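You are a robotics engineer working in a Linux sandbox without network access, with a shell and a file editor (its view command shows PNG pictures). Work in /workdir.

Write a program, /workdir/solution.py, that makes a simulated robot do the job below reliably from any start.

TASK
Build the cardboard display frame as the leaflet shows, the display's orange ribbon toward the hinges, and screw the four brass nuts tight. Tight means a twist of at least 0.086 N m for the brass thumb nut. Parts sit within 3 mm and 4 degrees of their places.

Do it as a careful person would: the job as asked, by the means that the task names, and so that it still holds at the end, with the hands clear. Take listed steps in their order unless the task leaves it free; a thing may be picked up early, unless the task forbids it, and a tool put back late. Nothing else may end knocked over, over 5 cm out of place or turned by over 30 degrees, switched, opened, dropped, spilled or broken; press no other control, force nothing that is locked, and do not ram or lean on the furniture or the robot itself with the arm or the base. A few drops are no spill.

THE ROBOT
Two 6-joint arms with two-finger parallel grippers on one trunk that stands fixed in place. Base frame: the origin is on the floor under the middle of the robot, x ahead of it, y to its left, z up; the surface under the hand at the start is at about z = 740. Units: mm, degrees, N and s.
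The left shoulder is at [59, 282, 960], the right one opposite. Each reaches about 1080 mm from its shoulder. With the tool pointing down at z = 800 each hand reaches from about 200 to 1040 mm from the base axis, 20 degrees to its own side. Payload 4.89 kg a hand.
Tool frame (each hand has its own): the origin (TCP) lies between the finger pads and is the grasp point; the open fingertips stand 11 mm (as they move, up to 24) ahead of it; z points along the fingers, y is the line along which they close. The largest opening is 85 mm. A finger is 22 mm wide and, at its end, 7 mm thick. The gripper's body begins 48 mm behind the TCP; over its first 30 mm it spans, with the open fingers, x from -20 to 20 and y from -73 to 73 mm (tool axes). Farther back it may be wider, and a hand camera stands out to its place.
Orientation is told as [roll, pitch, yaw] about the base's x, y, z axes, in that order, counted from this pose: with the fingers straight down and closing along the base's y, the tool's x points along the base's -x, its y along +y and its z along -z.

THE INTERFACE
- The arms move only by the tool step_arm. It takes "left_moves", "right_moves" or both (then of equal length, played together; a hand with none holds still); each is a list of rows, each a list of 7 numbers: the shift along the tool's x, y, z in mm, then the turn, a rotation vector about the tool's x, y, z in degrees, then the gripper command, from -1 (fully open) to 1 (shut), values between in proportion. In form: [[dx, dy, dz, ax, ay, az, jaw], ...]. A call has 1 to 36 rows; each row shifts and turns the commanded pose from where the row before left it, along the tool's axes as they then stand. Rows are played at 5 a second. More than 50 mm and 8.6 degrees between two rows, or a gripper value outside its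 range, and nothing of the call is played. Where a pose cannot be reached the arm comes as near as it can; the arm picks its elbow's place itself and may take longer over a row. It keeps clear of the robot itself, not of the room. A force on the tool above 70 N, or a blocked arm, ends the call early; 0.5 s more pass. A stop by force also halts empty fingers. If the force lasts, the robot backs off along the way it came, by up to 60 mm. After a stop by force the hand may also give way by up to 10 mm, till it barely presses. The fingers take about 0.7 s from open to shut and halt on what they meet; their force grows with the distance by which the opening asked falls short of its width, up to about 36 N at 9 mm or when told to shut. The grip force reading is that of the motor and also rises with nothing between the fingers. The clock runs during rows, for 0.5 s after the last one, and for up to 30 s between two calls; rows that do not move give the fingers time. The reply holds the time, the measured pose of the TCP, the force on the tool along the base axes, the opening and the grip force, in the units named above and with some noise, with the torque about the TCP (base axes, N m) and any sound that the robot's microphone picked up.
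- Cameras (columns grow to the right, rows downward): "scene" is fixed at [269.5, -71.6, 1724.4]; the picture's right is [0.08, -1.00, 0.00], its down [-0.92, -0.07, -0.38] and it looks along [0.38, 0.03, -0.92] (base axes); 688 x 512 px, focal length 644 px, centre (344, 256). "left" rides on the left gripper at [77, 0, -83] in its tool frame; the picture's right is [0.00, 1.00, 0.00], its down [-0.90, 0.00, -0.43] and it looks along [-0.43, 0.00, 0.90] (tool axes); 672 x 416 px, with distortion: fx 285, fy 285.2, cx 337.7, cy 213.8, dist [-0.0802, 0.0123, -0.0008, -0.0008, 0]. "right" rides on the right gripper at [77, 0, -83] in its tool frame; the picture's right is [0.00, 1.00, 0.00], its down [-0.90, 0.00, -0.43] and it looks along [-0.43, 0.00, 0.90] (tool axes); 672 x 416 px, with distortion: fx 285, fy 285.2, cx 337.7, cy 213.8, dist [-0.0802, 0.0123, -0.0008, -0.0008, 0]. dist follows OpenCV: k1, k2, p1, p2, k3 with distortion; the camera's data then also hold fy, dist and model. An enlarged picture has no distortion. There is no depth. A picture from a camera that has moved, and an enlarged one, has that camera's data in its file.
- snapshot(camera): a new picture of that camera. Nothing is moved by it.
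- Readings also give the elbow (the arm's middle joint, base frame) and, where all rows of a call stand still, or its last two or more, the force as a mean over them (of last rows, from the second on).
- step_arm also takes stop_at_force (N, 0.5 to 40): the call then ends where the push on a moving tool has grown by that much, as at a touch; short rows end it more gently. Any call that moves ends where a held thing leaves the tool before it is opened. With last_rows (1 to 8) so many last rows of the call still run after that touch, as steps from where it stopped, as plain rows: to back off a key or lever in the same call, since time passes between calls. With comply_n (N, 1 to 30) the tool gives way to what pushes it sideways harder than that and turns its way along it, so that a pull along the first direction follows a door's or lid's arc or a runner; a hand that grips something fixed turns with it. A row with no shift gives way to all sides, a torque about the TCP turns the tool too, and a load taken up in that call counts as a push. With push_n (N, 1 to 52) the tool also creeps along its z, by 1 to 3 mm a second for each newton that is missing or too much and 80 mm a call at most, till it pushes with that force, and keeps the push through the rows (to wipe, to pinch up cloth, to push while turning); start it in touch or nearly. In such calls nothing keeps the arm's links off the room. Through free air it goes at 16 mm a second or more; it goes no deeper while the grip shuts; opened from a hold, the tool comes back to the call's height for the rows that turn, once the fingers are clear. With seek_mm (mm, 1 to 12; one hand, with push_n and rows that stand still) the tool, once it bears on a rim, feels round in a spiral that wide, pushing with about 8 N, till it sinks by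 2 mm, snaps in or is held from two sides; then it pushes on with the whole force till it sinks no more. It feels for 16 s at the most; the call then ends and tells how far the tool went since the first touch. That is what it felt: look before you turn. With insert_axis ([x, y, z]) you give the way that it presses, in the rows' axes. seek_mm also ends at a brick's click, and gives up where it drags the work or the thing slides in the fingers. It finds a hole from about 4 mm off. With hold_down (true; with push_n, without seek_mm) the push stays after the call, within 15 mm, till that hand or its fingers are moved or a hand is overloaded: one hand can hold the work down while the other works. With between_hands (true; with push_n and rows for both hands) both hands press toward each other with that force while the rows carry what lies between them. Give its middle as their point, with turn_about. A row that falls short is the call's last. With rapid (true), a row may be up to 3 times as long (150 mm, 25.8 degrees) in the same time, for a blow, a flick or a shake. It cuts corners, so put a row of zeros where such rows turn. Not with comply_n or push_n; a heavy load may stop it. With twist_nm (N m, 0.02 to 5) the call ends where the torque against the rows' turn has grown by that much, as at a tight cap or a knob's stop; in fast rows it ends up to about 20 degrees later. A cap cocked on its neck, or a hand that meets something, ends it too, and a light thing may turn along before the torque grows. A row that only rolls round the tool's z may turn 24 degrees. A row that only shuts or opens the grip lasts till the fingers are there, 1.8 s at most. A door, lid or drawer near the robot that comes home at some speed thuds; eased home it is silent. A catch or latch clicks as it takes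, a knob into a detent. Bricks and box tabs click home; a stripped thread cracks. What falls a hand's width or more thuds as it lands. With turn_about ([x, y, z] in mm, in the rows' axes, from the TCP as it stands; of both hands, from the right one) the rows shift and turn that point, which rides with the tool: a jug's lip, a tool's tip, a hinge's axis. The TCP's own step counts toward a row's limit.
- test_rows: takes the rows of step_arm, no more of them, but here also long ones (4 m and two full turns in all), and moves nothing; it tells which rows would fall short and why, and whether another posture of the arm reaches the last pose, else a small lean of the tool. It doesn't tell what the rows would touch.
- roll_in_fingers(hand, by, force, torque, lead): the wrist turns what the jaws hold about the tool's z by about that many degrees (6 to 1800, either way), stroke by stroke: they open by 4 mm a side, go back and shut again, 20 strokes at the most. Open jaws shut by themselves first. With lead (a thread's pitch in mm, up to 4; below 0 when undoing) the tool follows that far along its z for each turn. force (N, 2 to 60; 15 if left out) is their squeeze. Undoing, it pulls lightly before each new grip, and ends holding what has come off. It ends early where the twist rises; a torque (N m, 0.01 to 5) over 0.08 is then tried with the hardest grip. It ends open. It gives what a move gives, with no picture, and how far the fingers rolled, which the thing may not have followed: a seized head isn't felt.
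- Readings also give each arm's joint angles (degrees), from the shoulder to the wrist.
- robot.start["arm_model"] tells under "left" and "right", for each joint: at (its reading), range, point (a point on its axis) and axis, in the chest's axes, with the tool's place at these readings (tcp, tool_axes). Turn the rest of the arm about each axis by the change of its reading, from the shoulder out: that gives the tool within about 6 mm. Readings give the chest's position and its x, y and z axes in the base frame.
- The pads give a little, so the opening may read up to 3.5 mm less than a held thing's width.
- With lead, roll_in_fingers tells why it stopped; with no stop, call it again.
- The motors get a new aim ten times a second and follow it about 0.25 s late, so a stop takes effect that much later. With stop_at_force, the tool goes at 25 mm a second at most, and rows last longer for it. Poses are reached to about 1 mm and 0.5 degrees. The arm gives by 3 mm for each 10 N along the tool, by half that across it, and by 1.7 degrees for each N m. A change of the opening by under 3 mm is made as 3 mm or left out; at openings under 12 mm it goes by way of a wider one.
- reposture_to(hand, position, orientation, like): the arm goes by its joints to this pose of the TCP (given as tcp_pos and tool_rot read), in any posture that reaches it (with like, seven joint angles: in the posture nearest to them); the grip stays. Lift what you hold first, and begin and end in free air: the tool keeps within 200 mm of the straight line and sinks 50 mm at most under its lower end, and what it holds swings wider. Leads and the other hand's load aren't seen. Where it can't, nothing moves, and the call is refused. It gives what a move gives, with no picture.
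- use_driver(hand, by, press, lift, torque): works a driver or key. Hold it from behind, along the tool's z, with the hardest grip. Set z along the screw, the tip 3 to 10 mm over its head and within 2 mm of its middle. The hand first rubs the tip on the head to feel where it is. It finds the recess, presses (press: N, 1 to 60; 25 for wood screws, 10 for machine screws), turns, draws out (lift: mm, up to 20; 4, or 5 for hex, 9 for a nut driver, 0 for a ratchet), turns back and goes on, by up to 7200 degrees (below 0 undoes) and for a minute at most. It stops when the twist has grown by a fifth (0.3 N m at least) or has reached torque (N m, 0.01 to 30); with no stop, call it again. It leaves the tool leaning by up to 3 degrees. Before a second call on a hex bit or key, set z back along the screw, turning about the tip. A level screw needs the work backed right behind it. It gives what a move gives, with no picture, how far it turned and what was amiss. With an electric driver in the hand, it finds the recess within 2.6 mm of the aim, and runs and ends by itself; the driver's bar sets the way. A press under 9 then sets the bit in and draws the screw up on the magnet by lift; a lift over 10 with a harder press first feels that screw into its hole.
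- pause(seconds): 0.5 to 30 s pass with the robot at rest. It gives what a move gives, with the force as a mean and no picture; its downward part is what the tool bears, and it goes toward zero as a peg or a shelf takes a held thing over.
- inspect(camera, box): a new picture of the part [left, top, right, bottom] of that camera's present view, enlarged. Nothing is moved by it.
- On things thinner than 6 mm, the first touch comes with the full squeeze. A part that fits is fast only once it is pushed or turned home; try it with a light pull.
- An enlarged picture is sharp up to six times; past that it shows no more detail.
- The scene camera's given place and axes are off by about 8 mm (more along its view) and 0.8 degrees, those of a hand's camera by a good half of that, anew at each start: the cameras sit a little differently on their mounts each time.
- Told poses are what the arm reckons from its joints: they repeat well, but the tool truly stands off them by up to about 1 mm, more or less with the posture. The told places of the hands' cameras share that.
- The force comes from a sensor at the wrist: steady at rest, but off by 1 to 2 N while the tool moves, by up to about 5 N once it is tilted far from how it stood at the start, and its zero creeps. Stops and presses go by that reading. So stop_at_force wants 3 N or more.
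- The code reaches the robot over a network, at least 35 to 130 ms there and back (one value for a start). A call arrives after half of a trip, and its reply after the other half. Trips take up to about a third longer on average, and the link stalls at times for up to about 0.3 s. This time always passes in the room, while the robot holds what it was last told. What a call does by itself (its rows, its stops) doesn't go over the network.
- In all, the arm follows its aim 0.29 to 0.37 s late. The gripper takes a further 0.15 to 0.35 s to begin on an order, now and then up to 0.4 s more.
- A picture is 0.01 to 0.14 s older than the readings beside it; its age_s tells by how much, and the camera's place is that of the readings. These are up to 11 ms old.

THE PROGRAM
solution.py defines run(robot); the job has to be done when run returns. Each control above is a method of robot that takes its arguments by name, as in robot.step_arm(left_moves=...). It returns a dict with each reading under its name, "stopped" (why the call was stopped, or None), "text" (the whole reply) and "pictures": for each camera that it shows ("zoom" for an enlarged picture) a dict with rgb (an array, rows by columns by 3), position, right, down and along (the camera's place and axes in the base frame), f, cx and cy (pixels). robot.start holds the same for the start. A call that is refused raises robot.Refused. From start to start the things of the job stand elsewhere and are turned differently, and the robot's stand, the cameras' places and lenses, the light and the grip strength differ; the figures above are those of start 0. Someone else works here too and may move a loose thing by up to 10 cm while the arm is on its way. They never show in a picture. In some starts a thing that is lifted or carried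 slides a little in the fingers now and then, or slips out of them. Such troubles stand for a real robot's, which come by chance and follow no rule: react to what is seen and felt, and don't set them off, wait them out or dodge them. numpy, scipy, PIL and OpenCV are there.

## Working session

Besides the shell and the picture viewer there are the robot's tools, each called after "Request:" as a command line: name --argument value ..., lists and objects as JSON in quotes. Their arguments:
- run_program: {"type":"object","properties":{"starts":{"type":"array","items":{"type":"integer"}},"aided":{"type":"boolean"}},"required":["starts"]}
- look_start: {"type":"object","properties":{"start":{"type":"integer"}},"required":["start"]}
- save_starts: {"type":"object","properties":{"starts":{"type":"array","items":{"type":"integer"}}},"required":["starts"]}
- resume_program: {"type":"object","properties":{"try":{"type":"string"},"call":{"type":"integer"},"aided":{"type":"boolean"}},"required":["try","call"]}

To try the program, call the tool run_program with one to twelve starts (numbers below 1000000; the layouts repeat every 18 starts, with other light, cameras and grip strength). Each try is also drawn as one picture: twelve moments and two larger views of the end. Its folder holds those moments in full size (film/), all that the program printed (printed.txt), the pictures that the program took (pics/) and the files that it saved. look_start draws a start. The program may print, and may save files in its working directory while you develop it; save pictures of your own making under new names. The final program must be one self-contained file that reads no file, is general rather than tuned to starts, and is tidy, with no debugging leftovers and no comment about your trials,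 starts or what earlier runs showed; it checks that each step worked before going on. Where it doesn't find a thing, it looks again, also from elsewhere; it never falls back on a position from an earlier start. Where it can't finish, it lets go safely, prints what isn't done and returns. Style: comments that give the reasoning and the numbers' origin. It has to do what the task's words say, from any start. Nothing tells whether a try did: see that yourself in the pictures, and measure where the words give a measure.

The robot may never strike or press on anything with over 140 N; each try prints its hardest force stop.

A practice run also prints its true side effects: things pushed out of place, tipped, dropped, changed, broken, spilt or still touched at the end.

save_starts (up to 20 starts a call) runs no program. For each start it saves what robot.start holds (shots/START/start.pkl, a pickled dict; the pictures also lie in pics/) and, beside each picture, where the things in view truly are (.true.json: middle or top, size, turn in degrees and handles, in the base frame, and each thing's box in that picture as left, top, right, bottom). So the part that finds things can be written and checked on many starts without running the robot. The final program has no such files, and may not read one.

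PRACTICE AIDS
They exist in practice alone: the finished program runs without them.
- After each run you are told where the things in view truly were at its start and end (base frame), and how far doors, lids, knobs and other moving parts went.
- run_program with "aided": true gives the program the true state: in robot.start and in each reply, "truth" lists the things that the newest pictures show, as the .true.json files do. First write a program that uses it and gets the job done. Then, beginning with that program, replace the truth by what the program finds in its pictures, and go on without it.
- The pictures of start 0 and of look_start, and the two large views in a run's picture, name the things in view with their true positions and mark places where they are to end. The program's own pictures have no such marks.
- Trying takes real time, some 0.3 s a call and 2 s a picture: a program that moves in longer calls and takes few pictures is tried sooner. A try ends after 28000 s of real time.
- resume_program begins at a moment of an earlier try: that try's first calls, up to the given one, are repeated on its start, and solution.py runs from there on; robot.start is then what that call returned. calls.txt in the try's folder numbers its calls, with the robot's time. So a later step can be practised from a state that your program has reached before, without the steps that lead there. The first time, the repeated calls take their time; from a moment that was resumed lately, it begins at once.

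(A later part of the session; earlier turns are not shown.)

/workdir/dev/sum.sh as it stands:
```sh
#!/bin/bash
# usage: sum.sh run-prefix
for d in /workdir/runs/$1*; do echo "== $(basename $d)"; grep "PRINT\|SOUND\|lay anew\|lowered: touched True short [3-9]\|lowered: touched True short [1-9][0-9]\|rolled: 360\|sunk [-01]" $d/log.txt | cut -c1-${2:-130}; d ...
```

Request:
run_program --starts '[501,505,509,515,518,519,512,514,511,513,516,537]'

```text
start 501: the program ran to its end; ended at 1115 s after 751 calls; force stops 0; side effects: none; picture: runs/048_start501/film.png
truly, at the start (base frame, mm): oak back plate middle [745.0, 35.0, 756.0], turned -47.0 degrees; brown spacer sheet middle [519.0, 87.0, 754.0], turned -49.0 degrees; brown spacer sheet middle [890.0, -85.0, 754.0], turned -42.0 degrees; white frame sheet middle [817.0, -168.0, 754.0], turned -43.0 degrees; white frame sheet middle [605.0, 156.0, 754.0], turned -50.0 degrees; green bezel sheet middle [802.0, 180.0, 753.0], turned 135.0 degrees; display panel middle [880.0, 85.0, 747.0], turned 138.0 degrees; brass thumb nut middle [756.0, -205.0, 746.0], turned -118.0 degrees; brass thumb nut middle [568.0, -83.0, 746.0], turned 72.0 degrees; brass thumb nut middle [637.0, -110.0, 746.0], turned -112.0 degrees; brass thumb nut middle [652.0, -88.0, 746.0], turned -174.0 degrees; sheet rest middle [605.0, 156.0, 746.0], turned -51.0 degrees; peg strip middle [659.0, -37.0, 747.0], turned -43.0 degrees; sheet rest middle [853.0, -126.0, 746.0], turned -41.0 degrees; mailer left inner wall middle [945.0, -273.0, 741.0], turned to 0.0 degrees (shut 90.0, open 0.0); frame leaflet middle [959.0, 267.0, 873.0], turned -46.0 degrees
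truly, at the end (base frame, mm): oak back plate middle [745.0, 34.0, 756.0], turned -49.0 degrees; brown spacer sheet middle [739.0, 29.0, 749.0], turned -49.0 degrees; brown spacer sheet middle [739.0, 29.0, 752.0], turned -49.0 degrees; white frame sheet middle [739.0, 29.0, 756.0], turned -49.0 degrees; white frame sheet middle [739.0, 29.0, 759.0], turned -49.0 degrees; green bezel sheet middle [739.0, 29.0, 763.0], turned 131.0 degrees; display panel middle [738.0, 29.0, 754.0], turned -49.0 degrees; brass thumb nut middle [807.0, -2.0, 771.0], turned 13.0 degrees; brass thumb nut middle [717.0, 100.0, 771.0], turned -162.0 degrees; brass thumb nut middle [760.0, -43.0, 771.0], turned -28.0 degrees; brass thumb nut middle [671.0, 59.0, 771.0], turned -67.0 degrees; sheet rest middle [605.0, 156.0, 746.0], turned -51.0 degrees
truly, parts that move: mailer left inner wall turns from 90 (shut) to 0 (open) degrees: 0 at the start, 0 to 0 on the way, 0 at the end; mailer left wall top turns from 90 (shut) to 0 (open) degrees: 0 at the start, 0 to 0 on the way, 0 at the end
The frame is built and its four nuts are tight.

start 505: the program ran to its end; ended at 1121 s after 773 calls; force stops 0; side effects: none; picture: runs/048_start505/film.png
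truly, at the start (base frame, mm): oak back plate middle [665.0, 36.0, 756.0], turned -28.0 degrees; brown spacer sheet middle [453.0, 85.0, 754.0], turned -43.0 degrees; brown spacer sheet middle [781.0, -123.0, 754.0], turned -39.0 degrees; white frame sheet middle [713.0, -210.0, 754.0], turned -40.0 degrees; white frame sheet middle [530.0, 163.0, 754.0], turned -44.0 degrees; green bezel sheet middle [608.0, 240.0, 754.0], turned -45.0 degrees; display panel middle [855.0, 46.0, 747.0], turned 139.0 degrees; brass thumb nut middle [735.0, 103.0, 746.0], turned 146.0 degrees; brass thumb nut middle [578.0, -82.0, 746.0], turned 42.0 degrees; brass thumb nut middle [521.0, -76.0, 746.0], turned -151.0 degrees; brass thumb nut middle [726.0, 165.0, 746.0], turned -103.0 degrees; sheet rest middle [747.0, -166.0, 746.0], turned -38.0 degrees; peg strip middle [587.0, -42.0, 747.0], turned -45.0 degrees; sheet rest middle [530.0, 163.0, 746.0], turned -45.0 degrees; mailer left inner wall middle [874.0, -273.0, 741.0], turned to 0.0 degrees (shut 90.0, open 0.0); mailer left front ear middle [869.0, -390.0, 741.0], turned to -0.0 degrees (shut 90.0, open 0.0)
truly, at the end (base frame, mm): oak back plate middle [667.0, 36.0, 756.0], turned -27.0 degrees; brown spacer sheet middle [664.0, 29.0, 752.0], turned -28.0 degrees; brown spacer sheet middle [664.0, 29.0, 749.0], turned -28.0 degrees; white frame sheet middle [664.0, 28.0, 756.0], turned -28.0 degrees; white frame sheet middle [664.0, 28.0, 759.0], turned -28.0 degrees; green bezel sheet middle [664.0, 28.0, 763.0], turned -28.0 degrees; display panel middle [665.0, 29.0, 754.0], turned -28.0 degrees; brass thumb nut middle [738.0, 25.0, 771.0], turned -101.0 degrees; brass thumb nut middle [618.0, 88.0, 771.0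], turned 166.0 degrees; brass thumb nut middle [589.0, 33.0, 771.0], turned -62.0 degrees; brass thumb nut middle [710.0, -30.0, 771.0], turned -7.0 degrees; sheet rest middle [530.0, 163.0, 746.0], turned -45.0 degrees
truly, parts that move: mailer left inner wall turns from 90 (shut) to 0 (open) degrees: 0 at the start, 0 to 0 on the way, 0 at the end; mailer left front ear turns from 90 (shut) to 0 (open) degrees: -0 at the start, -0 to -0 on the way, -0 at the end; mailer left wall top turns from 90 (shut) to 0 (open) degrees: 0 at the start, 0 to 0 on the way, 0 at the end; mailer left outer wall turns from 90 (shut) to 0 (open) degrees: -0 at the start, -0 to -0 on the way, -0 at the end
The frame is built and its four nuts are tight.

start 509: the program ran to its end; ended at 1242 s after 814 calls; force stops 0; side effects: none; picture: runs/048_start509/film.png
truly, at the start (base frame, mm): oak back plate middle [661.0, 52.0, 756.0], turned -45.0 degrees; brown spacer sheet middle [453.0, 85.0, 754.0], turned -43.0 degrees; brown spacer sheet middle [831.0, -60.0, 754.0], turned -46.0 degrees; white frame sheet middle [753.0, -138.0, 754.0], turned -47.0 degrees; white frame sheet middle [530.0, 163.0, 754.0], turned -44.0 degrees; green bezel sheet middle [608.0, 240.0, 754.0], turned -45.0 degrees; display panel middle [753.0, 109.0, 747.0], turned -36.0 degrees; brass thumb nut middle [369.0, 75.0, 746.0], turned -40.0 degrees; brass thumb nut middle [663.0, -208.0, 746.0], turned -57.0 degrees; brass thumb nut middle [633.0, -114.0, 748.0], turned -98.0 degrees; brass thumb nut middle [914.0, -43.0, 746.0], turned -109.0 degrees; frame leaflet middle [889.0, 249.0, 873.0], turned -43.0 degrees; peg strip middle [587.0, -42.0, 747.0], turned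 -45.0 degrees; sheet rest middle [792.0, -99.0, 746.0], turned -45.0 degrees; sheet rest middle [530.0, 163.0, 746.0], turned -45.0 degrees; mailer left inner wall middle [874.0, -273.0, 741.0], turned to 0.0 degrees (shut 90.0, open 0.0)
truly, at the end (base frame, mm): oak back plate middle [663.0, 52.0, 756.0], turned -46.0 degrees; brown spacer sheet middle [657.0, 47.0, 749.0], turned -46.0 degrees; brown spacer sheet middle [657.0, 47.0, 752.0], turned -46.0 degrees; white frame sheet middle [658.0, 47.0, 759.0], turned -46.0 degrees; white frame sheet middle [657.0, 47.0, 756.0], turned -46.0 degrees; green bezel sheet middle [658.0, 46.0, 763.0], turned -46.0 degrees; display panel middle [657.0, 47.0, 754.0], turned -47.0 degrees; brass thumb nut middle [683.0, -24.0, 771.0], turned 30.0 degrees; brass thumb nut middle [633.0, 117.0, 771.0], turned 79.0 degrees; brass thumb nut middle [588.0, 74.0, 771.0], turned 10.0 degrees; brass thumb nut middle [727.0, 19.0, 771.0], turned 11.0 degrees; sheet rest middle [530.0, 163.0, 746.0], turned -45.0 degrees
truly, parts that move: mailer left inner wall turns from 90 (shut) to 0 (open) degrees: 0 at the start, 0 to 0 on the way, 0 at the end; mailer left wall top turns from 90 (shut) to 0 (open) degrees: 0 at the start, 0 to 0 on the way, 0 at the end; mailer left front ear turns from 90 (shut) to 0 (open) degrees: -0 at the start, -0 to -0 on the way, -0 at the end; mailer left back ear turns from 90 (shut) to 0 (open) degrees: 0 at the start, 0 to 0 on the way, 0 at the end; mailer left lid wing turns from 90 (shut) to 0 (open) degrees: 0 at the start, 0 to 0 on the way, 0 at the end
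The frame is built and its four nuts are tight.

start 515: the program ran to its end; ended at 1277 s after 854 calls; force stops 0; side effects: none; picture: runs/048_start515/film.png
truly, at the start (base frame, mm): oak back plate middle [645.0, 102.0, 756.0], turned -41.0 degrees; brown spacer sheet middle [434.0, 147.0, 754.0], turned -44.0 degrees; brown spacer sheet middle [840.0, 10.0, 754.0], turned -44.0 degrees; white frame sheet middle [765.0, -70.0, 754.0], turned -45.0 degrees; white frame sheet middle [512.0, 224.0, 754.0], turned -45.0 degrees; green bezel sheet middle [702.0, 231.0, 755.0], turned -51.0 degrees; display panel middle [735.0, 177.0, 747.0], turned -42.0 degrees; brass thumb nut middle [645.0, 330.0, 746.0], turned 32.0 degrees; brass thumb nut middle [840.0, 143.0, 746.0], turned -45.0 degrees; brass thumb nut middle [582.0, -11.0, 754.0], turned 100.0 degrees; brass thumb nut middle [685.0, -107.0, 746.0], turned 40.0 degrees; sheet rest middle [512.0, 224.0, 746.0], turned -46.0 degrees; peg strip middle [543.0, 5.0, 747.0], turned -29.0 degrees; frame leaflet middle [888.0, 309.0, 873.0], turned -52.0 degrees; sheet rest middle [802.0, -30.0, 746.0], turned -43.0 degrees
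truly, at the end (base frame, mm): oak back plate middle [648.0, 100.0, 756.0], turned -41.0 degrees; brown spacer sheet middle [643.0, 94.0, 749.0], turned -42.0 degrees; brown spacer sheet middle [643.0, 94.0, 752.0], turned -41.0 degrees; white frame sheet middle [643.0, 94.0, 759.0], turned -41.0 degrees; white frame sheet middle [643.0, 94.0, 756.0], turned -41.0 degrees; green bezel sheet middle [643.0, 94.0, 763.0], turned -41.0 degrees; display panel middle [643.0, 94.0, 754.0], turned -42.0 degrees; brass thumb nut middle [673.0, 26.0, 771.0], turned 101.0 degrees; brass thumb nut middle [714.0, 73.0, 771.0], turned 62.0 degrees; brass thumb nut middle [612.0, 162.0, 771.0], turned 146.0 degrees; brass thumb nut middle [571.0, 116.0, 771.0], turned -125.0 degrees; sheet rest middle [512.0, 224.0, 746.0], turned -46.0 degrees
truly, parts that move: mailer left inner wall turns from 90 (shut) to 0 (open) degrees: 0 at the start, 0 to 0 on the way, 0 at the end; mailer left wall top turns from 90 (shut) to 0 (open) degrees: 0 at the start, 0 to 0 on the way, 0 at the end
The display is not to be seen; it may lie under another part.
The green bezel lies in the way.
The display lies amiss on the stack.
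The display lies amiss on the stack.
The frame is built and its four nuts are tight.

start 518: the program ran to its end; ended at 1013 s after 681 calls; force stops 0; side effects: none; picture: runs/048_start518/film.png
truly, at the start (base frame, mm): oak back plate middle [655.0, -30.0, 756.0], turned -51.0 degrees; brown spacer sheet middle [435.0, 7.0, 754.0], turned -44.0 degrees; brown spacer sheet middle [821.0, -137.0, 754.0], turned -49.0 degrees; white frame sheet middle [739.0, -210.0, 754.0], turned -50.0 degrees; white frame sheet middle [513.0, 84.0, 754.0], turned -44.0 degrees; green bezel sheet middle [592.0, 161.0, 754.0], turned -45.0 degrees; display panel middle [737.0, 56.0, 747.0], turned 114.0 degrees; brass thumb nut middle [616.0, -148.0, 754.0], turned -151.0 degrees; brass thumb nut middle [843.0, -58.0, 746.0], turned -10.0 degrees; brass thumb nut middle [527.0, -182.0, 746.0], turned -36.0 degrees; brass thumb nut middle [614.0, -220.0, 746.0], turned -128.0 degrees; sheet rest middle [513.0, 84.0, 746.0], turned -45.0 degrees; frame leaflet middle [955.0, 109.0, 873.0], turned -52.0 degrees; peg strip middle [587.0, -113.0, 747.0], turned -45.0 degrees; sheet rest middle [780.0, -173.0, 746.0], turned -48.0 degrees
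truly, at the end (base frame, mm): oak back plate middle [658.0, -31.0, 756.0], turned -55.0 degrees; brown spacer sheet middle [651.0, -36.0, 752.0], turned -54.0 degrees; brown spacer sheet middle [651.0, -36.0, 749.0], turned -55.0 degrees; white frame sheet middle [651.0, -36.0, 756.0], turned -54.0 degrees; white frame sheet middle [652.0, -36.0, 759.0], turned -54.0 degrees; green bezel sheet middle [651.0, -36.0, 763.0], turned -54.0 degrees; display panel middle [651.0, -36.0, 754.0], turned -54.0 degrees; brass thumb nut middle [637.0, 37.0, 771.0], turned 56.0 degrees; brass thumb nut middle [665.0, -109.0, 771.0], turned 46.0 degrees; brass thumb nut middle [587.0, 1.0, 771.0], turned 70.0 degrees; brass thumb nut middle [716.0, -73.0, 771.0], turned -23.0 degrees; door middle [475.0, 829.0, 999.0], turned to 0.0 degrees (shut 0.0, open 100.0)
truly, parts that move: door turns from 0 (shut) to 100 (open) degrees: 0 at the start, 0 to 0 on the way, 0 at the end; mailer left inner wall turns from 90 (shut) to 0 (open) degrees: 0 at the start, 0 to 0 on the way, 0 at the end; mailer left wall top turns from 90 (shut) to 0 (open) degrees: 0 at the start, 0 to 0 on the way, 0 at the end
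The frame is built and its four nuts are tight.

start 519: the program ran to its end; ended at 1137 s after 745 calls; force stops 0; side effects: none; picture: runs/048_start519/film.png
truly, at the start (base frame, mm): oak back plate middle [745.0, 35.0, 756.0], turned -47.0 degrees; brown spacer sheet middle [519.0, 87.0, 754.0], turned -49.0 degrees; brown spacer sheet middle [890.0, -85.0, 754.0], turned -42.0 degrees; white frame sheet middle [817.0, -168.0, 754.0], turned -43.0 degrees; white frame sheet middle [605.0, 156.0, 754.0], turned -50.0 degrees; green bezel sheet middle [802.0, 180.0, 753.0], turned 135.0 degrees; display panel middle [880.0, 85.0, 747.0], turned 138.0 degrees; brass thumb nut middle [756.0, -205.0, 746.0], turned -118.0 degrees; brass thumb nut middle [568.0, -83.0, 746.0], turned 72.0 degrees; brass thumb nut middle [637.0, -110.0, 746.0], turned -112.0 degrees; brass thumb nut middle [652.0, -88.0, 746.0], turned -174.0 degrees; sheet rest middle [605.0, 156.0, 746.0], turned -51.0 degrees; peg strip middle [659.0, -37.0, 747.0], turned -43.0 degrees; sheet rest middle [853.0, -126.0, 746.0], turned -41.0 degrees; mailer left inner wall middle [945.0, -273.0, 741.0], turned to 0.0 degrees (shut 90.0, open 0.0); mailer left front ear middle [939.0, -390.0, 741.0], turned to -0.0 degrees (shut 90.0, open 0.0)
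truly, at the end (base frame, mm): oak back plate middle [745.0, 37.0, 756.0], turned -50.0 degrees; brown spacer sheet middle [739.0, 32.0, 749.0], turned -50.0 degrees; brown spacer sheet middle [739.0, 32.0, 752.0], turned -50.0 degrees; white frame sheet middle [739.0, 32.0, 759.0], turned -50.0 degrees; white frame sheet middle [739.0, 32.0, 756.0], turned -50.0 degrees; green bezel sheet middle [740.0, 32.0, 763.0], turned 130.0 degrees; display panel middle [740.0, 32.0, 754.0], turned -50.0 degrees; brass thumb nut middle [672.0, 64.0, 771.0], turned 16.0 degrees; brass thumb nut middle [719.0, 104.0, 771.0], turned 171.0 degrees; brass thumb nut middle [759.0, -40.0, 771.0], turned 2.0 degrees; brass thumb nut middle [807.0, 0.0, 771.0], turned -115.0 degrees; door lever middle [750.0, 695.0, 1021.0], turned to -0.0 degrees (shut 0.0, open 40.0); sheet rest middle [605.0, 156.0, 746.0], turned -51.0 degrees
truly, parts that move: mailer left inner wall turns from 90 (shut) to 0 (open) degrees: 0 at the start, 0 to 0 on the way, 0 at the end; mailer left front ear turns from 90 (shut) to 0 (open) degrees: -0 at the start, -0 to -0 on the way, -0 at the end; mailer left wall top turns from 90 (shut) to 0 (open) degrees: 0 at the start, 0 to 0 on the way, 0 at the end; door lever turns from 0 (shut) to 40 (open) degrees: -0 at the start, -0 to -0 on the way, -0 at the end
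The frame is built and its four nuts are tight.

start 512: the program ran to its end; ended at 1029 s after 679 calls; force stops 0; side effects: none; picture: runs/048_start512/film.png
truly, at the start (base frame, mm): oak back plate middle [660.0, -40.0, 756.0], turned -45.0 degrees; brown spacer sheet middle [447.0, 16.0, 754.0], turned -49.0 degrees; brown spacer sheet middle [853.0, -95.0, 754.0], turned -46.0 degrees; white frame sheet middle [776.0, -173.0, 754.0], turned -47.0 degrees; white frame sheet middle [532.0, 86.0, 754.0], turned -49.0 degrees; green bezel sheet middle [617.0, 156.0, 754.0], turned -50.0 degrees; display panel middle [735.0, 24.0, 747.0], turned -39.0 degrees; brass thumb nut middle [674.0, -177.0, 746.0], turned 77.0 degrees; brass thumb nut middle [600.0, -216.0, 746.0], turned 9.0 degrees; brass thumb nut middle [590.0, -85.0, 746.0], turned 120.0 degrees; brass thumb nut middle [487.0, -112.0, 746.0], turned -148.0 degrees; mailer left inner wall middle [874.0, -344.0, 741.0], turned to 0.0 degrees (shut 90.0, open 0.0); sheet rest middle [532.0, 86.0, 746.0], turned -50.0 degrees; mailer left wall top middle [898.0, -368.0, 741.0], turned to 0.0 degrees (shut 90.0, open 0.0); mailer left front ear middle [869.0, -461.0, 741.0], turned to -0.0 degrees (shut 90.0, open 0.0); mailer left outer wall middle [923.0, -392.0, 741.0], turned to -0.0 degrees (shut 90.0, open 0.0)
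truly, at the end (base frame, mm): oak back plate middle [662.0, -41.0, 756.0], turned -46.0 degrees; brown spacer sheet middle [656.0, -47.0, 752.0], turned -45.0 degrees; brown spacer sheet middle [657.0, -47.0, 749.0], turned -45.0 degrees; white frame sheet middle [656.0, -47.0, 759.0], turned -45.0 degrees; white frame sheet middle [657.0, -47.0, 756.0], turned -45.0 degrees; green bezel sheet middle [656.0, -47.0, 763.0], turned -45.0 degrees; display panel middle [657.0, -47.0, 754.0], turned -45.0 degrees; brass thumb nut middle [631.0, 24.0, 771.0], turned -149.0 degrees; brass thumb nut middle [586.0, -20.0, 771.0], turned 130.0 degrees; brass thumb nut middle [726.0, -74.0, 771.0], turned -134.0 degrees; brass thumb nut middle [682.0, -117.0, 771.0], turned -53.0 degrees; door middle [475.0, 829.0, 999.0], turned to 0.0 degrees (shut 0.0, open 100.0)
truly, parts that move: mailer left inner wall turns from 90 (shut) to 0 (open) degrees: 0 at the start, 0 to 0 on the way, 0 at the end; mailer left wall top turns from 90 (shut) to 0 (open) degrees: 0 at the start, 0 to 0 on the way, 0 at the end; mailer left front ear turns from 90 (shut) to 0 (open) degrees: -0 at the start, -0 to -0 on the way, -0 at the end; mailer left outer wall turns from 90 (shut) to 0 (open) degrees: -0 at the start, -0 to -0 on the way, -0 at the end; door turns from 0 (shut) to 100 (open) degrees: 0 at the start, 0 to 0 on the way, 0 at the end
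The frame is built and its four nuts are tight.

start 514: the program ran to its end; ended at 1325 s after 910 calls; force stops 0; side effects: none; picture: runs/048_start514/film.png
truly, at the start (base frame, mm): oak back plate middle [730.0, 30.0, 756.0], turned -45.0 degrees; brown spacer sheet middle [539.0, 88.0, 754.0], turned -44.0 degrees; brown spacer sheet middle [890.0, -83.0, 754.0], turned -52.0 degrees; white frame sheet middle [804.0, -152.0, 754.0], turned -53.0 degrees; white frame sheet middle [617.0, 166.0, 754.0], turned -44.0 degrees; green bezel sheet middle [746.0, 186.0, 754.0], turned 145.0 degrees; display panel middle [806.0, 106.0, 747.0], turned -42.0 degrees; brass thumb nut middle [910.0, 45.0, 746.0], turned -15.0 degrees; brass thumb nut middle [564.0, -30.0, 746.0], turned -43.0 degrees; brass thumb nut middle [617.0, -108.0, 746.0], turned 40.0 degrees; brass thumb nut middle [601.0, -64.0, 746.0], turned 83.0 degrees; sheet rest middle [617.0, 166.0, 746.0], turned -45.0 degrees; peg strip middle [658.0, -42.0, 747.0], turned -45.0 degrees; sheet rest middle [847.0, -118.0, 746.0], turned -51.0 degrees; mailer left inner wall middle [945.0, -273.0, 741.0], turned to 0.0 degrees (shut 90.0, open 0.0); mailer left wall top middle [969.0, -297.0, 741.0], turned to 0.0 degrees (shut 90.0, open 0.0)
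truly, at the end (base frame, mm): oak back plate middle [723.0, 29.0, 756.0], turned -53.0 degrees; brown spacer sheet middle [716.0, 25.0, 752.0], turned -54.0 degrees; brown spacer sheet middle [717.0, 25.0, 749.0], turned -54.0 degrees; white frame sheet middle [717.0, 24.0, 756.0], turned -53.0 degrees; white frame sheet middle [716.0, 24.0, 759.0], turned -53.0 degrees; green bezel sheet middle [717.0, 25.0, 763.0], turned 127.0 degrees; display panel middle [717.0, 25.0, 754.0], turned -53.0 degrees; brass thumb nut middle [732.0, -48.0, 771.0], turned 112.0 degrees; brass thumb nut middle [701.0, 98.0, 771.0], turned 71.0 degrees; brass thumb nut middle [782.0, -11.0, 771.0], turned -169.0 degrees; brass thumb nut middle [651.0, 61.0, 771.0], turned -150.0 degrees; sheet rest middle [616.0, 164.0, 746.0], turned -45.0 degrees
truly, parts that move: mailer left inner wall turns from 90 (shut) to 0 (open) degrees: 0 at the start, 0 to 0 on the way, 0 at the end; mailer left wall top turns from 90 (shut) to 0 (open) degrees: 0 at the start, 0 to 0 on the way, 0 at the end; mailer left front ear turns from 90 (shut) to 0 (open) degrees: -0 at the start, -0 to -0 on the way, -0 at the end
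The brown spacer lies amiss on the stack.
The green bezel lies in the way.
The frame is built and its four nuts are tight.

start 511: the program ran to its end; ended at 1012 s after 662 calls; force stops 0; side effects: none; picture: runs/048_start511/film.png
truly, at the start (base frame, mm): oak back plate middle [730.0, 33.0, 756.0], turned -37.0 degrees; brown spacer sheet middle [516.0, 92.0, 754.0], turned -44.0 degrees; brown spacer sheet middle [930.0, -32.0, 754.0], turned -48.0 degrees; white frame sheet middle [849.0, -106.0, 754.0], turned -49.0 degrees; white frame sheet middle [595.0, 169.0, 754.0], turned -44.0 degrees; green bezel sheet middle [673.0, 246.0, 754.0], turned -45.0 degrees; display panel middle [811.0, 139.0, 747.0], turned -37.0 degrees; brass thumb nut middle [654.0, -118.0, 746.0], turned -140.0 degrees; brass thumb nut middle [711.0, -154.0, 746.0], turned -45.0 degrees; brass thumb nut middle [547.0, -44.0, 746.0], turned -76.0 degrees; brass thumb nut middle [581.0, -72.0, 746.0], turned 152.0 degrees; peg strip middle [658.0, -42.0, 747.0], turned -45.0 degrees; frame leaflet middle [910.0, 258.0, 873.0], turned -44.0 degrees; sheet rest middle [595.0, 169.0, 746.0], turned -45.0 degrees; sheet rest middle [889.0, -69.0, 746.0], turned -47.0 degrees
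truly, at the end (base frame, mm): oak back plate middle [731.0, 29.0, 756.0], turned -40.0 degrees; brown spacer sheet middle [727.0, 23.0, 752.0], turned -40.0 degrees; brown spacer sheet middle [727.0, 23.0, 749.0], turned -40.0 degrees; white frame sheet middle [727.0, 23.0, 759.0], turned -40.0 degrees; white frame sheet middle [727.0, 23.0, 756.0], turned -40.0 degrees; green bezel sheet middle [726.0, 23.0, 763.0], turned -40.0 degrees; display panel middle [727.0, 23.0, 754.0], turned -39.0 degrees; brass thumb nut middle [798.0, 4.0, 771.0], turned -21.0 degrees; brass thumb nut middle [759.0, -44.0, 771.0], turned 55.0 degrees; brass thumb nut middle [694.0, 91.0, 771.0], turned 72.0 degrees; brass thumb nut middle [654.0, 43.0, 771.0], turned -83.0 degrees; sheet rest middle [595.0, 169.0, 746.0], turned -45.0 degrees
truly, parts that move: mailer left inner wall turns from 90 (shut) to 0 (open) degrees: 0 at the start, 0 to 0 on the way, 0 at the end; mailer left wall top turns from 90 (shut) to 0 (open) degrees: 0 at the start, 0 to 0 on the way, 0 at the end
The frame is built and its four nuts are tight.

start 513: the program ran to its end; ended at 1122 s after 714 calls; force stops 0; side effects: none; picture: runs/048_start513/film.png
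truly, at the start (base frame, mm): oak back plate middle [693.0, 137.0, 756.0], turned -36.0 degrees; brown spacer sheet middle [457.0, 163.0, 754.0], turned -44.0 degrees; brown spacer sheet middle [854.0, 38.0, 754.0], turned -44.0 degrees; white frame sheet middle [780.0, -43.0, 754.0], turned -45.0 degrees; white frame sheet middle [535.0, 241.0, 754.0], turned -44.0 degrees; green bezel sheet middle [692.0, 305.0, 753.0], turned -42.0 degrees; display panel middle [773.0, 224.0, 747.0], turned -39.0 degrees; brass thumb nut middle [663.0, -36.0, 746.0], turned 137.0 degrees; brass thumb nut middle [695.0, -81.0, 746.0], turned 115.0 degrees; brass thumb nut middle [613.0, -28.0, 746.0], turned -48.0 degrees; brass thumb nut middle [545.0, 30.0, 746.0], turned 164.0 degrees; sheet rest middle [535.0, 241.0, 746.0], turned -45.0 degrees; peg strip middle [622.0, 64.0, 747.0], turned -45.0 degrees; sheet rest middle [817.0, -3.0, 746.0], turned -43.0 degrees; mailer left inner wall middle [909.0, -167.0, 741.0], turned to 0.0 degrees (shut 90.0, open 0.0); mailer left front ear middle [904.0, -284.0, 741.0], turned to -0.0 degrees (shut 90.0, open 0.0)
truly, at the end (base frame, mm): oak back plate middle [695.0, 136.0, 756.0], turned -39.0 degrees; brown spacer sheet middle [690.0, 130.0, 749.0], turned -39.0 degrees; brown spacer sheet middle [690.0, 130.0, 752.0], turned -39.0 degrees; white frame sheet middle [690.0, 130.0, 756.0], turned -39.0 degrees; white frame sheet middle [691.0, 130.0, 759.0], turned -39.0 degrees; green bezel sheet middle [690.0, 130.0, 763.0], turned -39.0 degrees; display panel middle [691.0, 130.0, 754.0], turned -39.0 degrees; brass thumb nut middle [618.0, 148.0, 771.0], turned -106.0 degrees; brass thumb nut middle [657.0, 196.0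, 771.0], turned -112.0 degrees; brass thumb nut middle [762.0, 111.0, 771.0], turned 64.0 degrees; brass thumb nut middle [723.0, 62.0, 771.0], turned -120.0 degrees; sheet rest middle [536.0, 241.0, 746.0], turned -45.0 degrees
truly, parts that move: mailer left inner wall turns from 90 (shut) to 0 (open) degrees: 0 at the start, 0 to 0 on the way, 0 at the end; mailer left front ear turns from 90 (shut) to 0 (open) degrees: -0 at the start, -0 to -0 on the way, -0 at the end; mailer left wall top turns from 90 (shut) to 0 (open) degrees: 0 at the start, 0 to 0 on the way, 0 at the end
The frame is built and its four nuts are tight.

start 516: the program ran to its end; ended at 1064 s after 709 calls; force stops 0; side effects: none; picture: runs/048_start516/film.png
truly, at the start (base frame, mm): oak back plate middle [656.0, 16.0, 756.0], turned -43.0 degrees; brown spacer sheet middle [474.0, 84.0, 754.0], turned -43.0 degrees; brown spacer sheet middle [873.0, 0.0, 754.0], turned -41.0 degrees; white frame sheet middle [803.0, -85.0, 754.0], turned -42.0 degrees; white frame sheet middle [551.0, 162.0, 754.0], turned -44.0 degrees; green bezel sheet middle [668.0, 215.0, 753.0], turned -36.0 degrees; display panel middle [735.0, 140.0, 747.0], turned -41.0 degrees; brass thumb nut middle [683.0, -210.0, 746.0], turned -168.0 degrees; brass thumb nut middle [764.0, -193.0, 746.0], turned 86.0 degrees; brass thumb nut middle [522.0, -117.0, 746.0], turned -45.0 degrees; brass thumb nut middle [661.0, -138.0, 746.0], turned 111.0 degrees; frame leaflet middle [909.0, 242.0, 873.0], turned -46.0 degrees; sheet rest middle [551.0, 162.0, 746.0], turned -45.0 degrees; mailer left front ear middle [869.0, -390.0, 741.0], turned to -0.0 degrees (shut 90.0, open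 0.0); mailer left inner wall middle [874.0, -273.0, 741.0], turned to 0.0 degrees (shut 90.0, open 0.0); mailer left wall top middle [898.0, -297.0, 741.0], turned to 0.0 degrees (shut 90.0, open 0.0)
truly, at the end (base frame, mm): oak back plate middle [658.0, 14.0, 756.0], turned -45.0 degrees; brown spacer sheet middle [653.0, 8.0, 752.0], turned -45.0 degrees; brown spacer sheet middle [653.0, 9.0, 749.0], turned -45.0 degrees; white frame sheet middle [653.0, 8.0, 759.0], turned -45.0 degrees; white frame sheet middle [653.0, 8.0, 756.0], turned -45.0 degrees; green bezel sheet middle [653.0, 9.0, 763.0], turned -45.0 degrees; display panel middle [654.0, 8.0, 754.0], turned -45.0 degrees; brass thumb nut middle [626.0, 78.0, 771.0], turned 17.0 degrees; brass thumb nut middle [723.0, -17.0, 771.0], turned -167.0 degrees; brass thumb nut middle [679.0, -61.0, 771.0], turned 10.0 degrees; brass thumb nut middle [583.0, 35.0, 771.0], turned -138.0 degrees; sheet rest middle [551.0, 162.0, 746.0], turned -45.0 degrees
truly, parts that move: mailer left front ear turns from 90 (shut) to 0 (open) degrees: -0 at the start, -0 to -0 on the way, -0 at the end; mailer left inner wall turns from 90 (shut) to 0 (open) degrees: 0 at the start, 0 to 0 on the way, 0 at the end; mailer left wall top turns from 90 (shut) to 0 (open) degrees: 0 at the start, 0 to 0 on the way, 0 at the end; mailer left outer wall turns from 90 (shut) to 0 (open) degrees: -0 at the start, -0 to -0 on the way, -0 at the end; mailer front wall turns from 90 (shut) to 0 (open) degrees: 0 at the start, 0 to 0 on the way, 0 at the end
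The frame is built and its four nuts are tight.

start 537: the program ran to its end; ended at 1163 s after 775 calls; force stops 0; side effects: none; picture: runs/048_start537/film.png
truly, at the start (base frame, mm): oak back plate middle [745.0, 35.0, 756.0], turned -47.0 degrees; brown spacer sheet middle [519.0, 87.0, 754.0], turned -49.0 degrees; brown spacer sheet middle [890.0, -85.0, 754.0], turned -42.0 degrees; white frame sheet middle [817.0, -168.0, 754.0], turned -43.0 degrees; white frame sheet middle [605.0, 156.0, 754.0], turned -50.0 degrees; green bezel sheet middle [802.0, 180.0, 753.0], turned 135.0 degrees; display panel middle [880.0, 85.0, 747.0], turned 138.0 degrees; brass thumb nut middle [756.0, -205.0, 746.0], turned -118.0 degrees; brass thumb nut middle [568.0, -83.0, 746.0], turned 72.0 degrees; brass thumb nut middle [637.0, -110.0, 746.0], turned -112.0 degrees; brass thumb nut middle [652.0, -88.0, 746.0], turned -174.0 degrees; sheet rest middle [605.0, 156.0, 746.0], turned -51.0 degrees; frame leaflet middle [959.0, 267.0, 873.0], turned -46.0 degrees; sheet rest middle [853.0, -126.0, 746.0], turned -41.0 degrees; mailer left inner wall middle [945.0, -273.0, 741.0], turned to 0.0 degrees (shut 90.0, open 0.0); mailer left front ear middle [939.0, -390.0, 741.0], turned to -0.0 degrees (shut 90.0, open 0.0)
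truly, at the end (base frame, mm): oak back plate middle [742.0, 35.0, 756.0], turned -49.0 degrees; brown spacer sheet middle [736.0, 31.0, 749.0], turned -49.0 degrees; brown spacer sheet middle [736.0, 31.0, 752.0], turned -49.0 degrees; white frame sheet middle [736.0, 31.0, 756.0], turned -49.0 degrees; white frame sheet middle [736.0, 30.0, 759.0], turned -49.0 degrees; green bezel sheet middle [736.0, 31.0, 763.0], turned 131.0 degrees; display panel middle [736.0, 31.0, 754.0], turned -49.0 degrees; brass thumb nut middle [715.0, 102.0, 771.0], turned 19.0 degrees; brass thumb nut middle [804.0, -1.0, 771.0], turned 137.0 degrees; brass thumb nut middle [758.0, -41.0, 771.0], turned -8.0 degrees; brass thumb nut middle [668.0, 61.0, 771.0], turned -72.0 degrees; door lever middle [750.0, 695.0, 1021.0], turned to -0.0 degrees (shut 0.0, open 40.0); sheet rest middle [605.0, 156.0, 746.0], turned -51.0 degrees
truly, parts that move: mailer left inner wall turns from 90 (shut) to 0 (open) degrees: 0 at the start, 0 to 0 on the way, 0 at the end; mailer left front ear turns from 90 (shut) to 0 (open) degrees: -0 at the start, -0 to -0 on the way, -0 at the end; mailer left wall top turns from 90 (shut) to 0 (open) degrees: 0 at the start, 0 to 0 on the way, 0 at the end; door lever turns from 0 (shut) to 40 (open) degrees: -0 at the start, -0 to -0 on the way, -0 at the end
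The frame is built and its four nuts are tight.
```

```bash
cd /workdir && bash dev/sum.sh 048 2>&1 | cut -c1-180; ls runs/048_start514/film
```

```text
== 048_start501
262/75    lowered: touched True short 5.8 entered 20.7 [[0.37, 0.46], [0.69, 0.46], [0.37, -0.33], [0.68, -0.33]]
488/158    lay anew [604.09 -45.41 765.96] yaw -90.00 tilt 130.00 nut [604.14 -64.19 749.88] yaw 10.99 tilt 109.67
524/167    lay anew [ 697.58 -118.23  765.41] yaw -61.38 tilt 130.00 nut [ 705.77 -133.05  750.61] yaw 28.07 tilt 16.91
1115/241 PRINT The frame is built and its four nuts are tight.
== 048_start505
221/74    lowered: touched True short 3.4 entered 23.1 [[-0.09, -0.36], [-0.1, -0.36], [-0.09, -0.35], [-0.1, -0.35]]
227/77    lowered: touched True short 3.5 entered 23.0 [[-0.21, 0.1], [-0.24, 0.1], [-0.21, 0.19], [-0.24, 0.19]]
228/77 PRINT Noticed: the display does not go down into its place.
318/99    lowered: touched True short 4.8 entered 21.7 [[0.08, -0.61], [0.13, -0.62], [0.08, -0.75], [0.13, -0.75]]
324/102    lowered: touched True short 6.4 entered 20.1 [[0.47, 0.15], [0.46, 0.15], [0.47, 0.18], [0.46, 0.18]]
329/105    lowered: touched True short 6.4 entered 20.1 [[0.23, 0.16], [0.23, 0.16], [0.23, 0.17], [0.23, 0.17]]
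1121/253 PRINT The frame is built and its four nuts are tight.
== 048_start509
163/46 PRINT Noticed: the right hand did not get to [667.  35. 817.] (stopped in row 9 (right hand): the held thing left the tool;
431/153 PRINT Noticed: the nut is no longer where it was seen.
593/195    lay anew [534.64 -67.54 768.42] yaw -67.84 tilt 145.00 nut [537.6  -74.64 747.85] yaw 8.48 tilt 1.45
676/212 PRINT Noticed: the left hand cannot get a view of [963. 324. 752.].
721/230    lay anew [791.77 -93.72 768.75] yaw -135.00 tilt 175.00 nut [794.2  -91.37 748.11] yaw 0.22 tilt 2.64
764/241    on stud 0 touched True sunk -1.94 [-0.33 -0.27] [-0.4  0.   1.8]
1242/281 PRINT The frame is built and its four nuts are tight.
== 048_start511
1012/213 PRINT The frame is built and its four nuts are tight.
== 048_start512
476/157    lay anew [ 546.83 -166.66  773.44] yaw -165.10 tilt 175.00 nut [ 550.03 -165.79  748.33] yaw -0.04 tilt 3.99
1029/219 PRINT The frame is built and its four nuts are tight.
== 048_start513
200/63 PRINT Noticed: the display is no longer where it was seen.
1122/233 PRINT The frame is built and its four nuts are tight.
== 048_start514
108/31 PRINT Noticed: the right hand did not get to [736.  14. 817.] (stopped in row 12 (right hand): the held thing left the tool
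118/34 PRINT The brown spacer lies amiss on the stack.
249/75 PRINT Noticed: the left hand did not get to [540.  88. 790.] (stopped in row 12 (left hand): the held thing left the tool; 
302/91 PRINT The green bezel lies in the way.
682/212 PRINT Noticed: the right hand did not get to [782.  -9. 823.] (stopped in row 8 (right hand): the held thing left the tool
779/241 PRINT Noticed: stopped in row 4 (left hand): the held thing left the tool; the commanded pose is now the measured one.
805/254 PRINT Noticed: no nut lies where one seemed to be.
842/272    lay anew [811.43  65.04 769.33] yaw -135.00 tilt 170.00 nut [814.74  68.26 748.08] yaw 0.29 tilt 2.89
1325/322 PRINT The frame is built and its four nuts are tight.
== 048_start515
225/88 PRINT The display is not to be seen; it may lie under another part.
255/91 PRINT Noticed: the left hand did not get to [434. 147. 786.] (stopped in row 12 (left hand): the held thing left the tool; 
306/107 PRINT The green bezel lies in the way.
391/129 PRINT Noticed: the left hand did not get to [640.  96. 824.] (stopped in row 9 (left hand): the held thing left the tool; 
401/132 PRINT The display lies amiss on the stack.
417/133 PRINT Noticed: stopped in row 4 (left hand): the held thing left the tool; the commanded pose is now the measured one.
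430/136 PRINT The display lies amiss on the stack.
720/238 PRINT Noticed: no nut lies where one seemed to be.
1277/309 PRINT The frame is built and its four nuts are tight.
== 048_start516
456/149 PRINT Noticed: the right hand did not get to [581.  34. 823.] (stopped in row 6 (right hand): the held thing left the tool
1064/232 PRINT The frame is built and its four nuts are tight.
== 048_start518
521/167 PRINT Noticed: no nut lies where one seemed to be.
1013/226 PRINT The frame is built and its four nuts are tight.
== 048_start519
255/72    lowered: touched True short 5.4 entered 21.1 [[0.72, 0.81], [0.9, 0.8], [0.71, 0.35], [0.89, 0.35]]
545/167    lay anew [609.39 -44.47 764.81] yaw -105.00 tilt 130.00 nut [604.13 -63.84 749.67] yaw -11.62 tilt 102.55
582/176    lay anew [ 680.52 -116.98  764.95] yaw -76.04 tilt 130.00 nut [ 684.58 -133.62  751.76] yaw 13.75 tilt 14.92
1137/238 PRINT The frame is built and its four nuts are tight.
== 048_start537
515/177    lay anew [ 698.16 -111.84  765.3 ] yaw -60.00 tilt 130.00 nut [ 707.8  -128.46  751.88] yaw 37.24 tilt 102.16
553/186    lay anew [ 674.46 -119.33  765.1 ] yaw -59.96 tilt 130.00 nut [ 682.84 -133.74  750.37] yaw 10.54 tilt 16.13
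1163/260 PRINT The frame is built and its four nuts are tight.
00_0s.png
01_44s.png
02_95s.png
03_139s.png
04_206s.png
05_293s.png
06_465s.png
07_641s.png
08_792s.png
09_925s.png
10_1139s.png
11_1325s.png
```

View /workdir/runs/048_start514/film.png

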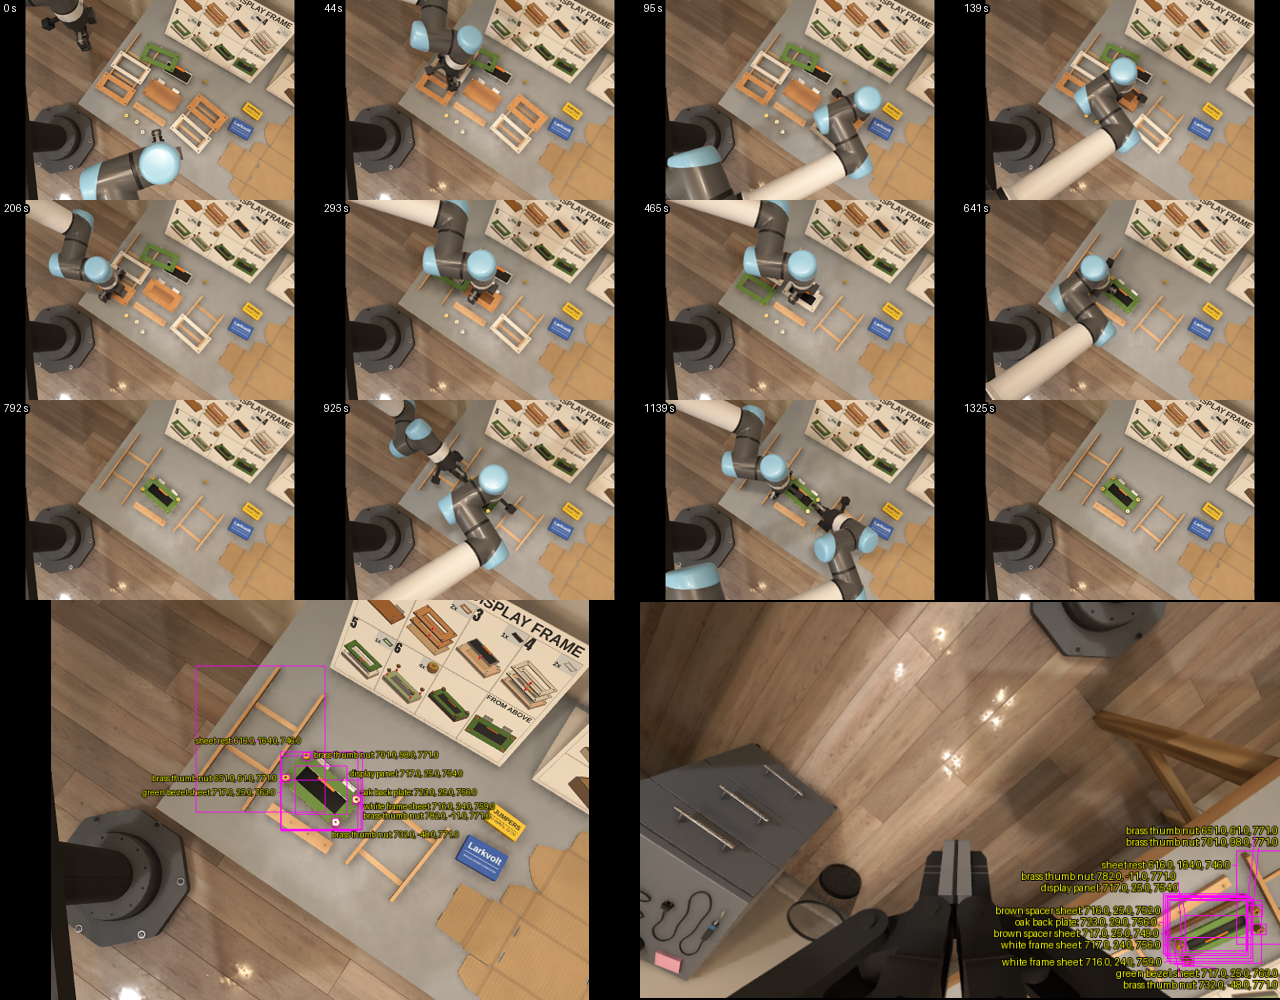

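```bash
cd /workdir && awk -F/ '$1>=165 && $1<=350' runs/048_start505/log.txt | grep -v "outline\|joint\|follow" | cut -c1-200; echo; awk -F/ '$1>=735 && $1<=800' runs/048_start509/log.txt | cut -c1-200
```

```text
165/55 plate left [662.49  30.33 747.97] yaw -27.61 tilt 0.01 share 0.90
165/55 check brown spacer [[-0.22, -0.15, -0.29], [-0.27, -0.15, -0.05], [-0.22, -0.05, 0.05], [-0.27, -0.05, 0.28]] True
168/58 plate left [662.39  30.33 747.96] yaw -27.61 tilt 0.01 share 0.89
175/59 sighted display [856.1   47.74 754.8 ] yaw 139.49 tilt 0.29
177/60    over left [855.9   47.54 755.19] yaw 139.45 tilt 0.28 grasp [ 0.   0.  14.5] yaw 180.00 tilt 180.00
186/61    held [-0.46 -0.15 14.23] yaw -180.00 tilt 179.37 w 48.0 17.8 sharp-rough [0. 0. 0.] [0. 0. 0.]
192/62    near studs [-0.23  0.08  0.  ] share 1.00
194/65    held [-0.39 -0.05 14.16] yaw -179.99 tilt 179.49 w 48.0 17.2 sharp-rough [-0.04 -0.04  0.03] [-0.14  0.02 -0.02]
200/65    hover [[-0.02, -0.74], [-0.02, -0.74], [-0.02, -0.76], [-0.02, -0.76]]
201/65    lowered: touched False short 0.7 entered 25.8 [[-0.21, -0.59], [-0.2, -0.59], [-0.21, -0.6], [-0.2, -0.6]]
203/68    held [-0.39 -0.05 14.17] yaw -179.99 tilt 179.50 w 48.0 17.3 sharp-rough [-0.04 -0.03  0.03] [-0.16  0.01 -0.03]
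206/68    hover [[-0.84, 0.19], [-0.84, 0.19], [-0.84, 0.17], [-0.84, 0.17]]
208/68    lowered: touched False short 0.7 entered 25.8 [[-1.19, -0.45], [-1.18, -0.45], [-1.19, -0.46], [-1.18, -0.46]]
210/71    held [-0.39 -0.06 14.15] yaw -179.99 tilt 179.52 w 48.0 16.9 sharp-rough [-0.06 -0.03  0.05] [-0.12  0.02 -0.02]
213/71    hover [[-1.2, 0.21], [-1.2, 0.21], [-1.2, 0.21], [-1.2, 0.21]]
214/71    lowered: touched False short 0.6 entered 25.9 [[-0.77, 0.08], [-0.77, 0.08], [-0.77, 0.09], [-0.77, 0.09]]
216/74    held [-0.39 -0.06 14.13] yaw -180.00 tilt 179.50 w 48.0 17.6 sharp-rough [-0.06 -0.03  0.07] [-0.14  0.03 -0.02]
219/74    hover [[0.68, -0.16], [0.68, -0.16], [0.68, -0.15], [0.68, -0.15]]
219/74    stop left 221.0 stopped in row 4 (left hand): the force on the tool changed by as much as was asked; the commanded pose now li [ 0.3 -0.3  0.4]
221/74    lowered: touched True short 3.4 entered 23.1 [[-0.09, -0.36], [-0.1, -0.36], [-0.09, -0.35], [-0.1, -0.35]]
223/77    held [-0.12 -0.05 13.89] yaw 179.98 tilt 176.49 w 48.0 17.5 sharp-rough [-0.06 -0.02  0.04] [-0.16  0.02 -0.01]
225/77    hover [[0.59, 0.21], [0.56, 0.21], [0.59, 0.3], [0.55, 0.3]]
225/77    stop left 226.9 stopped in row 4 (left hand): the force on the tool changed by as much as was asked; the commanded pose now li [ 0.1 -0.2  0.4]
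227/77    lowered: touched True short 3.5 entered 23.0 [[-0.21, 0.1], [-0.24, 0.1], [-0.21, 0.19], [-0.24, 0.19]]
228/77 PRINT Noticed: the display does not go down into its place.
228/77 TROUBLE in bring
237/77    stop left 239.5 stopped in row 9 (left hand): the force on the tool changed by as much as was asked; the commanded pose now li [ 1.  -0.5 -0.1]
269/80 check: absent display
274/89 overview plate [655.42  13.14 766.67] yaw -28.14 tilt 0.04
274/89 survey {'brown spacer': [], 'display': [array([853.,  27.])], 'white frame': [array([ 708., -227.]), array([527., 147.])], 'green bezel': [array([606., 225.])]}
285/92 plate right [661.37  29.72 747.13] yaw -27.62 tilt 0.00 share 0.71
291/93 sighted display [855.52  45.66 753.69] yaw 139.14 tilt 0.06
294/94    over right [855.62  45.27 753.77] yaw 139.09 tilt 0.07 grasp [ 2.99  0.   15.83] yaw 180.00 tilt 172.00
303/95    held [ 0.45 -0.11 15.31] yaw 179.99 tilt 171.93 w 48.0 17.6 sharp-rough [0. 0. 0.] [0. 0. 0.]
309/96    near studs [ 0.16  0.12 -0.  ] share 0.90
311/99    held [ 0.51 -0.12 15.2 ] yaw 180.00 tilt 171.92 w 48.0 17.5 sharp-rough [-0.09 -0.04  0.09] [ 0.06  0.04 -0.01]
316/99    hover [[0.35, -0.43], [0.41, -0.43], [0.35, -0.56], [0.41, -0.56]]
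316/99    stop right 317.6 stopped in row 4 (right hand): the force on the tool changed by as much as was asked; the commanded pose now l [-0.1  0.6 -0.4]
318/99    lowered: touched True short 4.8 entered 21.7 [[0.08, -0.61], [0.13, -0.62], [0.08, -0.75], [0.13, -0.75]]
320/102    held [ 0.75 -0.11 15.02] yaw 179.93 tilt 168.96 w 48.0 18.3 sharp-rough [-0.03 -0.04  0.05] [-0.01  0.05 -0.02]
323/102    hover [[0.2, 0.24], [0.19, 0.24], [0.2, 0.26], [0.19, 0.26]]
323/102    stop right 323.8 stopped in row 4 (right hand): the force on the tool changed by as much as was asked; the commanded pose now l [-0.6 -0.1  1.2]
324/102    lowered: touched True short 6.4 entered 20.1 [[0.47, 0.15], [0.46, 0.15], [0.47, 0.18], [0.46, 0.18]]
326/105    held [ 0.77 -0.11 15.02] yaw 179.94 tilt 168.85 w 48.0 17.1 sharp-rough [-0.02 -0.02  0.05] [-0.14  0.07 -0.02]
328/105    hover [[0.1, -0.02], [0.1, -0.02], [0.1, -0.02], [0.1, -0.02]]
328/105    stop right 329.1 stopped in row 4 (right hand): the force on the tool changed by as much as was asked; the commanded pose now l [-0.6  0.   0.9]
329/105    lowered: touched True short 6.4 entered 20.1 [[0.23, 0.16], [0.23, 0.16], [0.23, 0.17], [0.23, 0.17]]
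331/108    held [ 0.77 -0.11 15.01] yaw 179.93 tilt 168.83 w 48.0 17.3 sharp-rough [-0.02 -0.03  0.06] [-0.11  0.08 -0.02]
333/108    hover [[0.11, 0.1], [0.05, 0.1], [0.11, 0.24], [0.05, 0.24]]
335/108    lowered: touched False short 1.8 entered 24.7 [[-0.07, -0.39], [-0.11, -0.39], [-0.07, -0.29], [-0.11, -0.29]]
341/113 plate right [661.48  29.53 746.67] yaw -27.65 tilt 0.00 share 0.67
341/113 check display [[0.11, 0.1, -0.3], [0.06, 0.1, -0.22], [0.11, 0.22, -0.21], [0.06, 0.22, -0.14]] True
344/116 plate right [661.37  29.52 746.66] yaw -27.64 tilt 0.00 share 0.64
349/117 sighted white frame [ 713.18 -209.5   754.9 ] yaw 140.22 tilt 0.59

735/231    outline shares [np.float64(0.85), np.float64(0.86)]
735/233    joint [657.25  45.34 746.44] yaw -45.05 tilt 0.01 share 0.64
735/233 plate right [657.25  45.34 746.44] yaw -45.05 tilt 0.01 share 0.64
743/237    crossing [794.2 -92.4 750.4] miss 0.0
743/237 nut right [794.29 -92.56 747.36] yaw 0.00 tilt 0.44 share 0.95 [794.2 -92.4 750.4]
746/238    over nut [794.37 -92.88 747.33] yaw 0.01 tilt 1.43 share 0.98 tool [794.29 -92.56 768.39] yaw -120.00 tilt 180.00 put lean 0.0
755/239    nut held [ 1.89 -0.19 21.11] yaw -119.97 tilt 175.90 share 0.62 was [-0.59  0.   20.97] free [-2.58  0.09 26.66] yaw -119.96 tilt 177.87 w 15.6 24.4
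761/240    near studs [-0.66 -0.09  0.  ] share 1.00
761/241    nut held [ 1.63 -0.27 21.22] yaw -120.03 tilt 176.65 share 0.63 was [ 1.89 -0.19 21.11] free [-1.27 -0.05 24.85] yaw -120.09 tilt 179.57 w 15.6 24.8
763/241    stop right 764.4 stopped in row 3 (right hand): the force on the tool changed by as much as was asked; the commanded pose now l [-0.4  0.   1.8]
764/241    on stud 0 touched True sunk -1.94 [-0.33 -0.27] [-0.4  0.   1.8]
766/242    nut held [-0.08 -0.06 23.28] yaw -120.03 tilt 178.45 share 0.87 was [ 1.63 -0.27 23.16] free [-1.93  0.04 25.65] yaw -120.03 tilt 178.82 w 15.6 24.8
769/242    stop right 770.2 stopped in row 4 (right hand): the force on the tool changed by as much as was asked; the commanded pose now l [-0.4 -0.2  1.2]
770/242    on stud 0 touched True sunk 2.22 [-0.54  0.03] [-0.4 -0.2  1.2]
774/242    stroke 0 [726.9  18.6 800.2] [0.5 0.2 3.3] [-0.08 -0.04  0.03] 15.6
786/242    stroke 1 [725.5  19.3 799.1] [-0.4  0.8  0.5] [-0.06 -0.04  0.03] 16.1
792/243    nut on stud 0 [-1.32 -0.99 27.01] yaw 45.04 tilt 3.04 share 0.91 off expected [ 0.18  0.13 -2.37]
```

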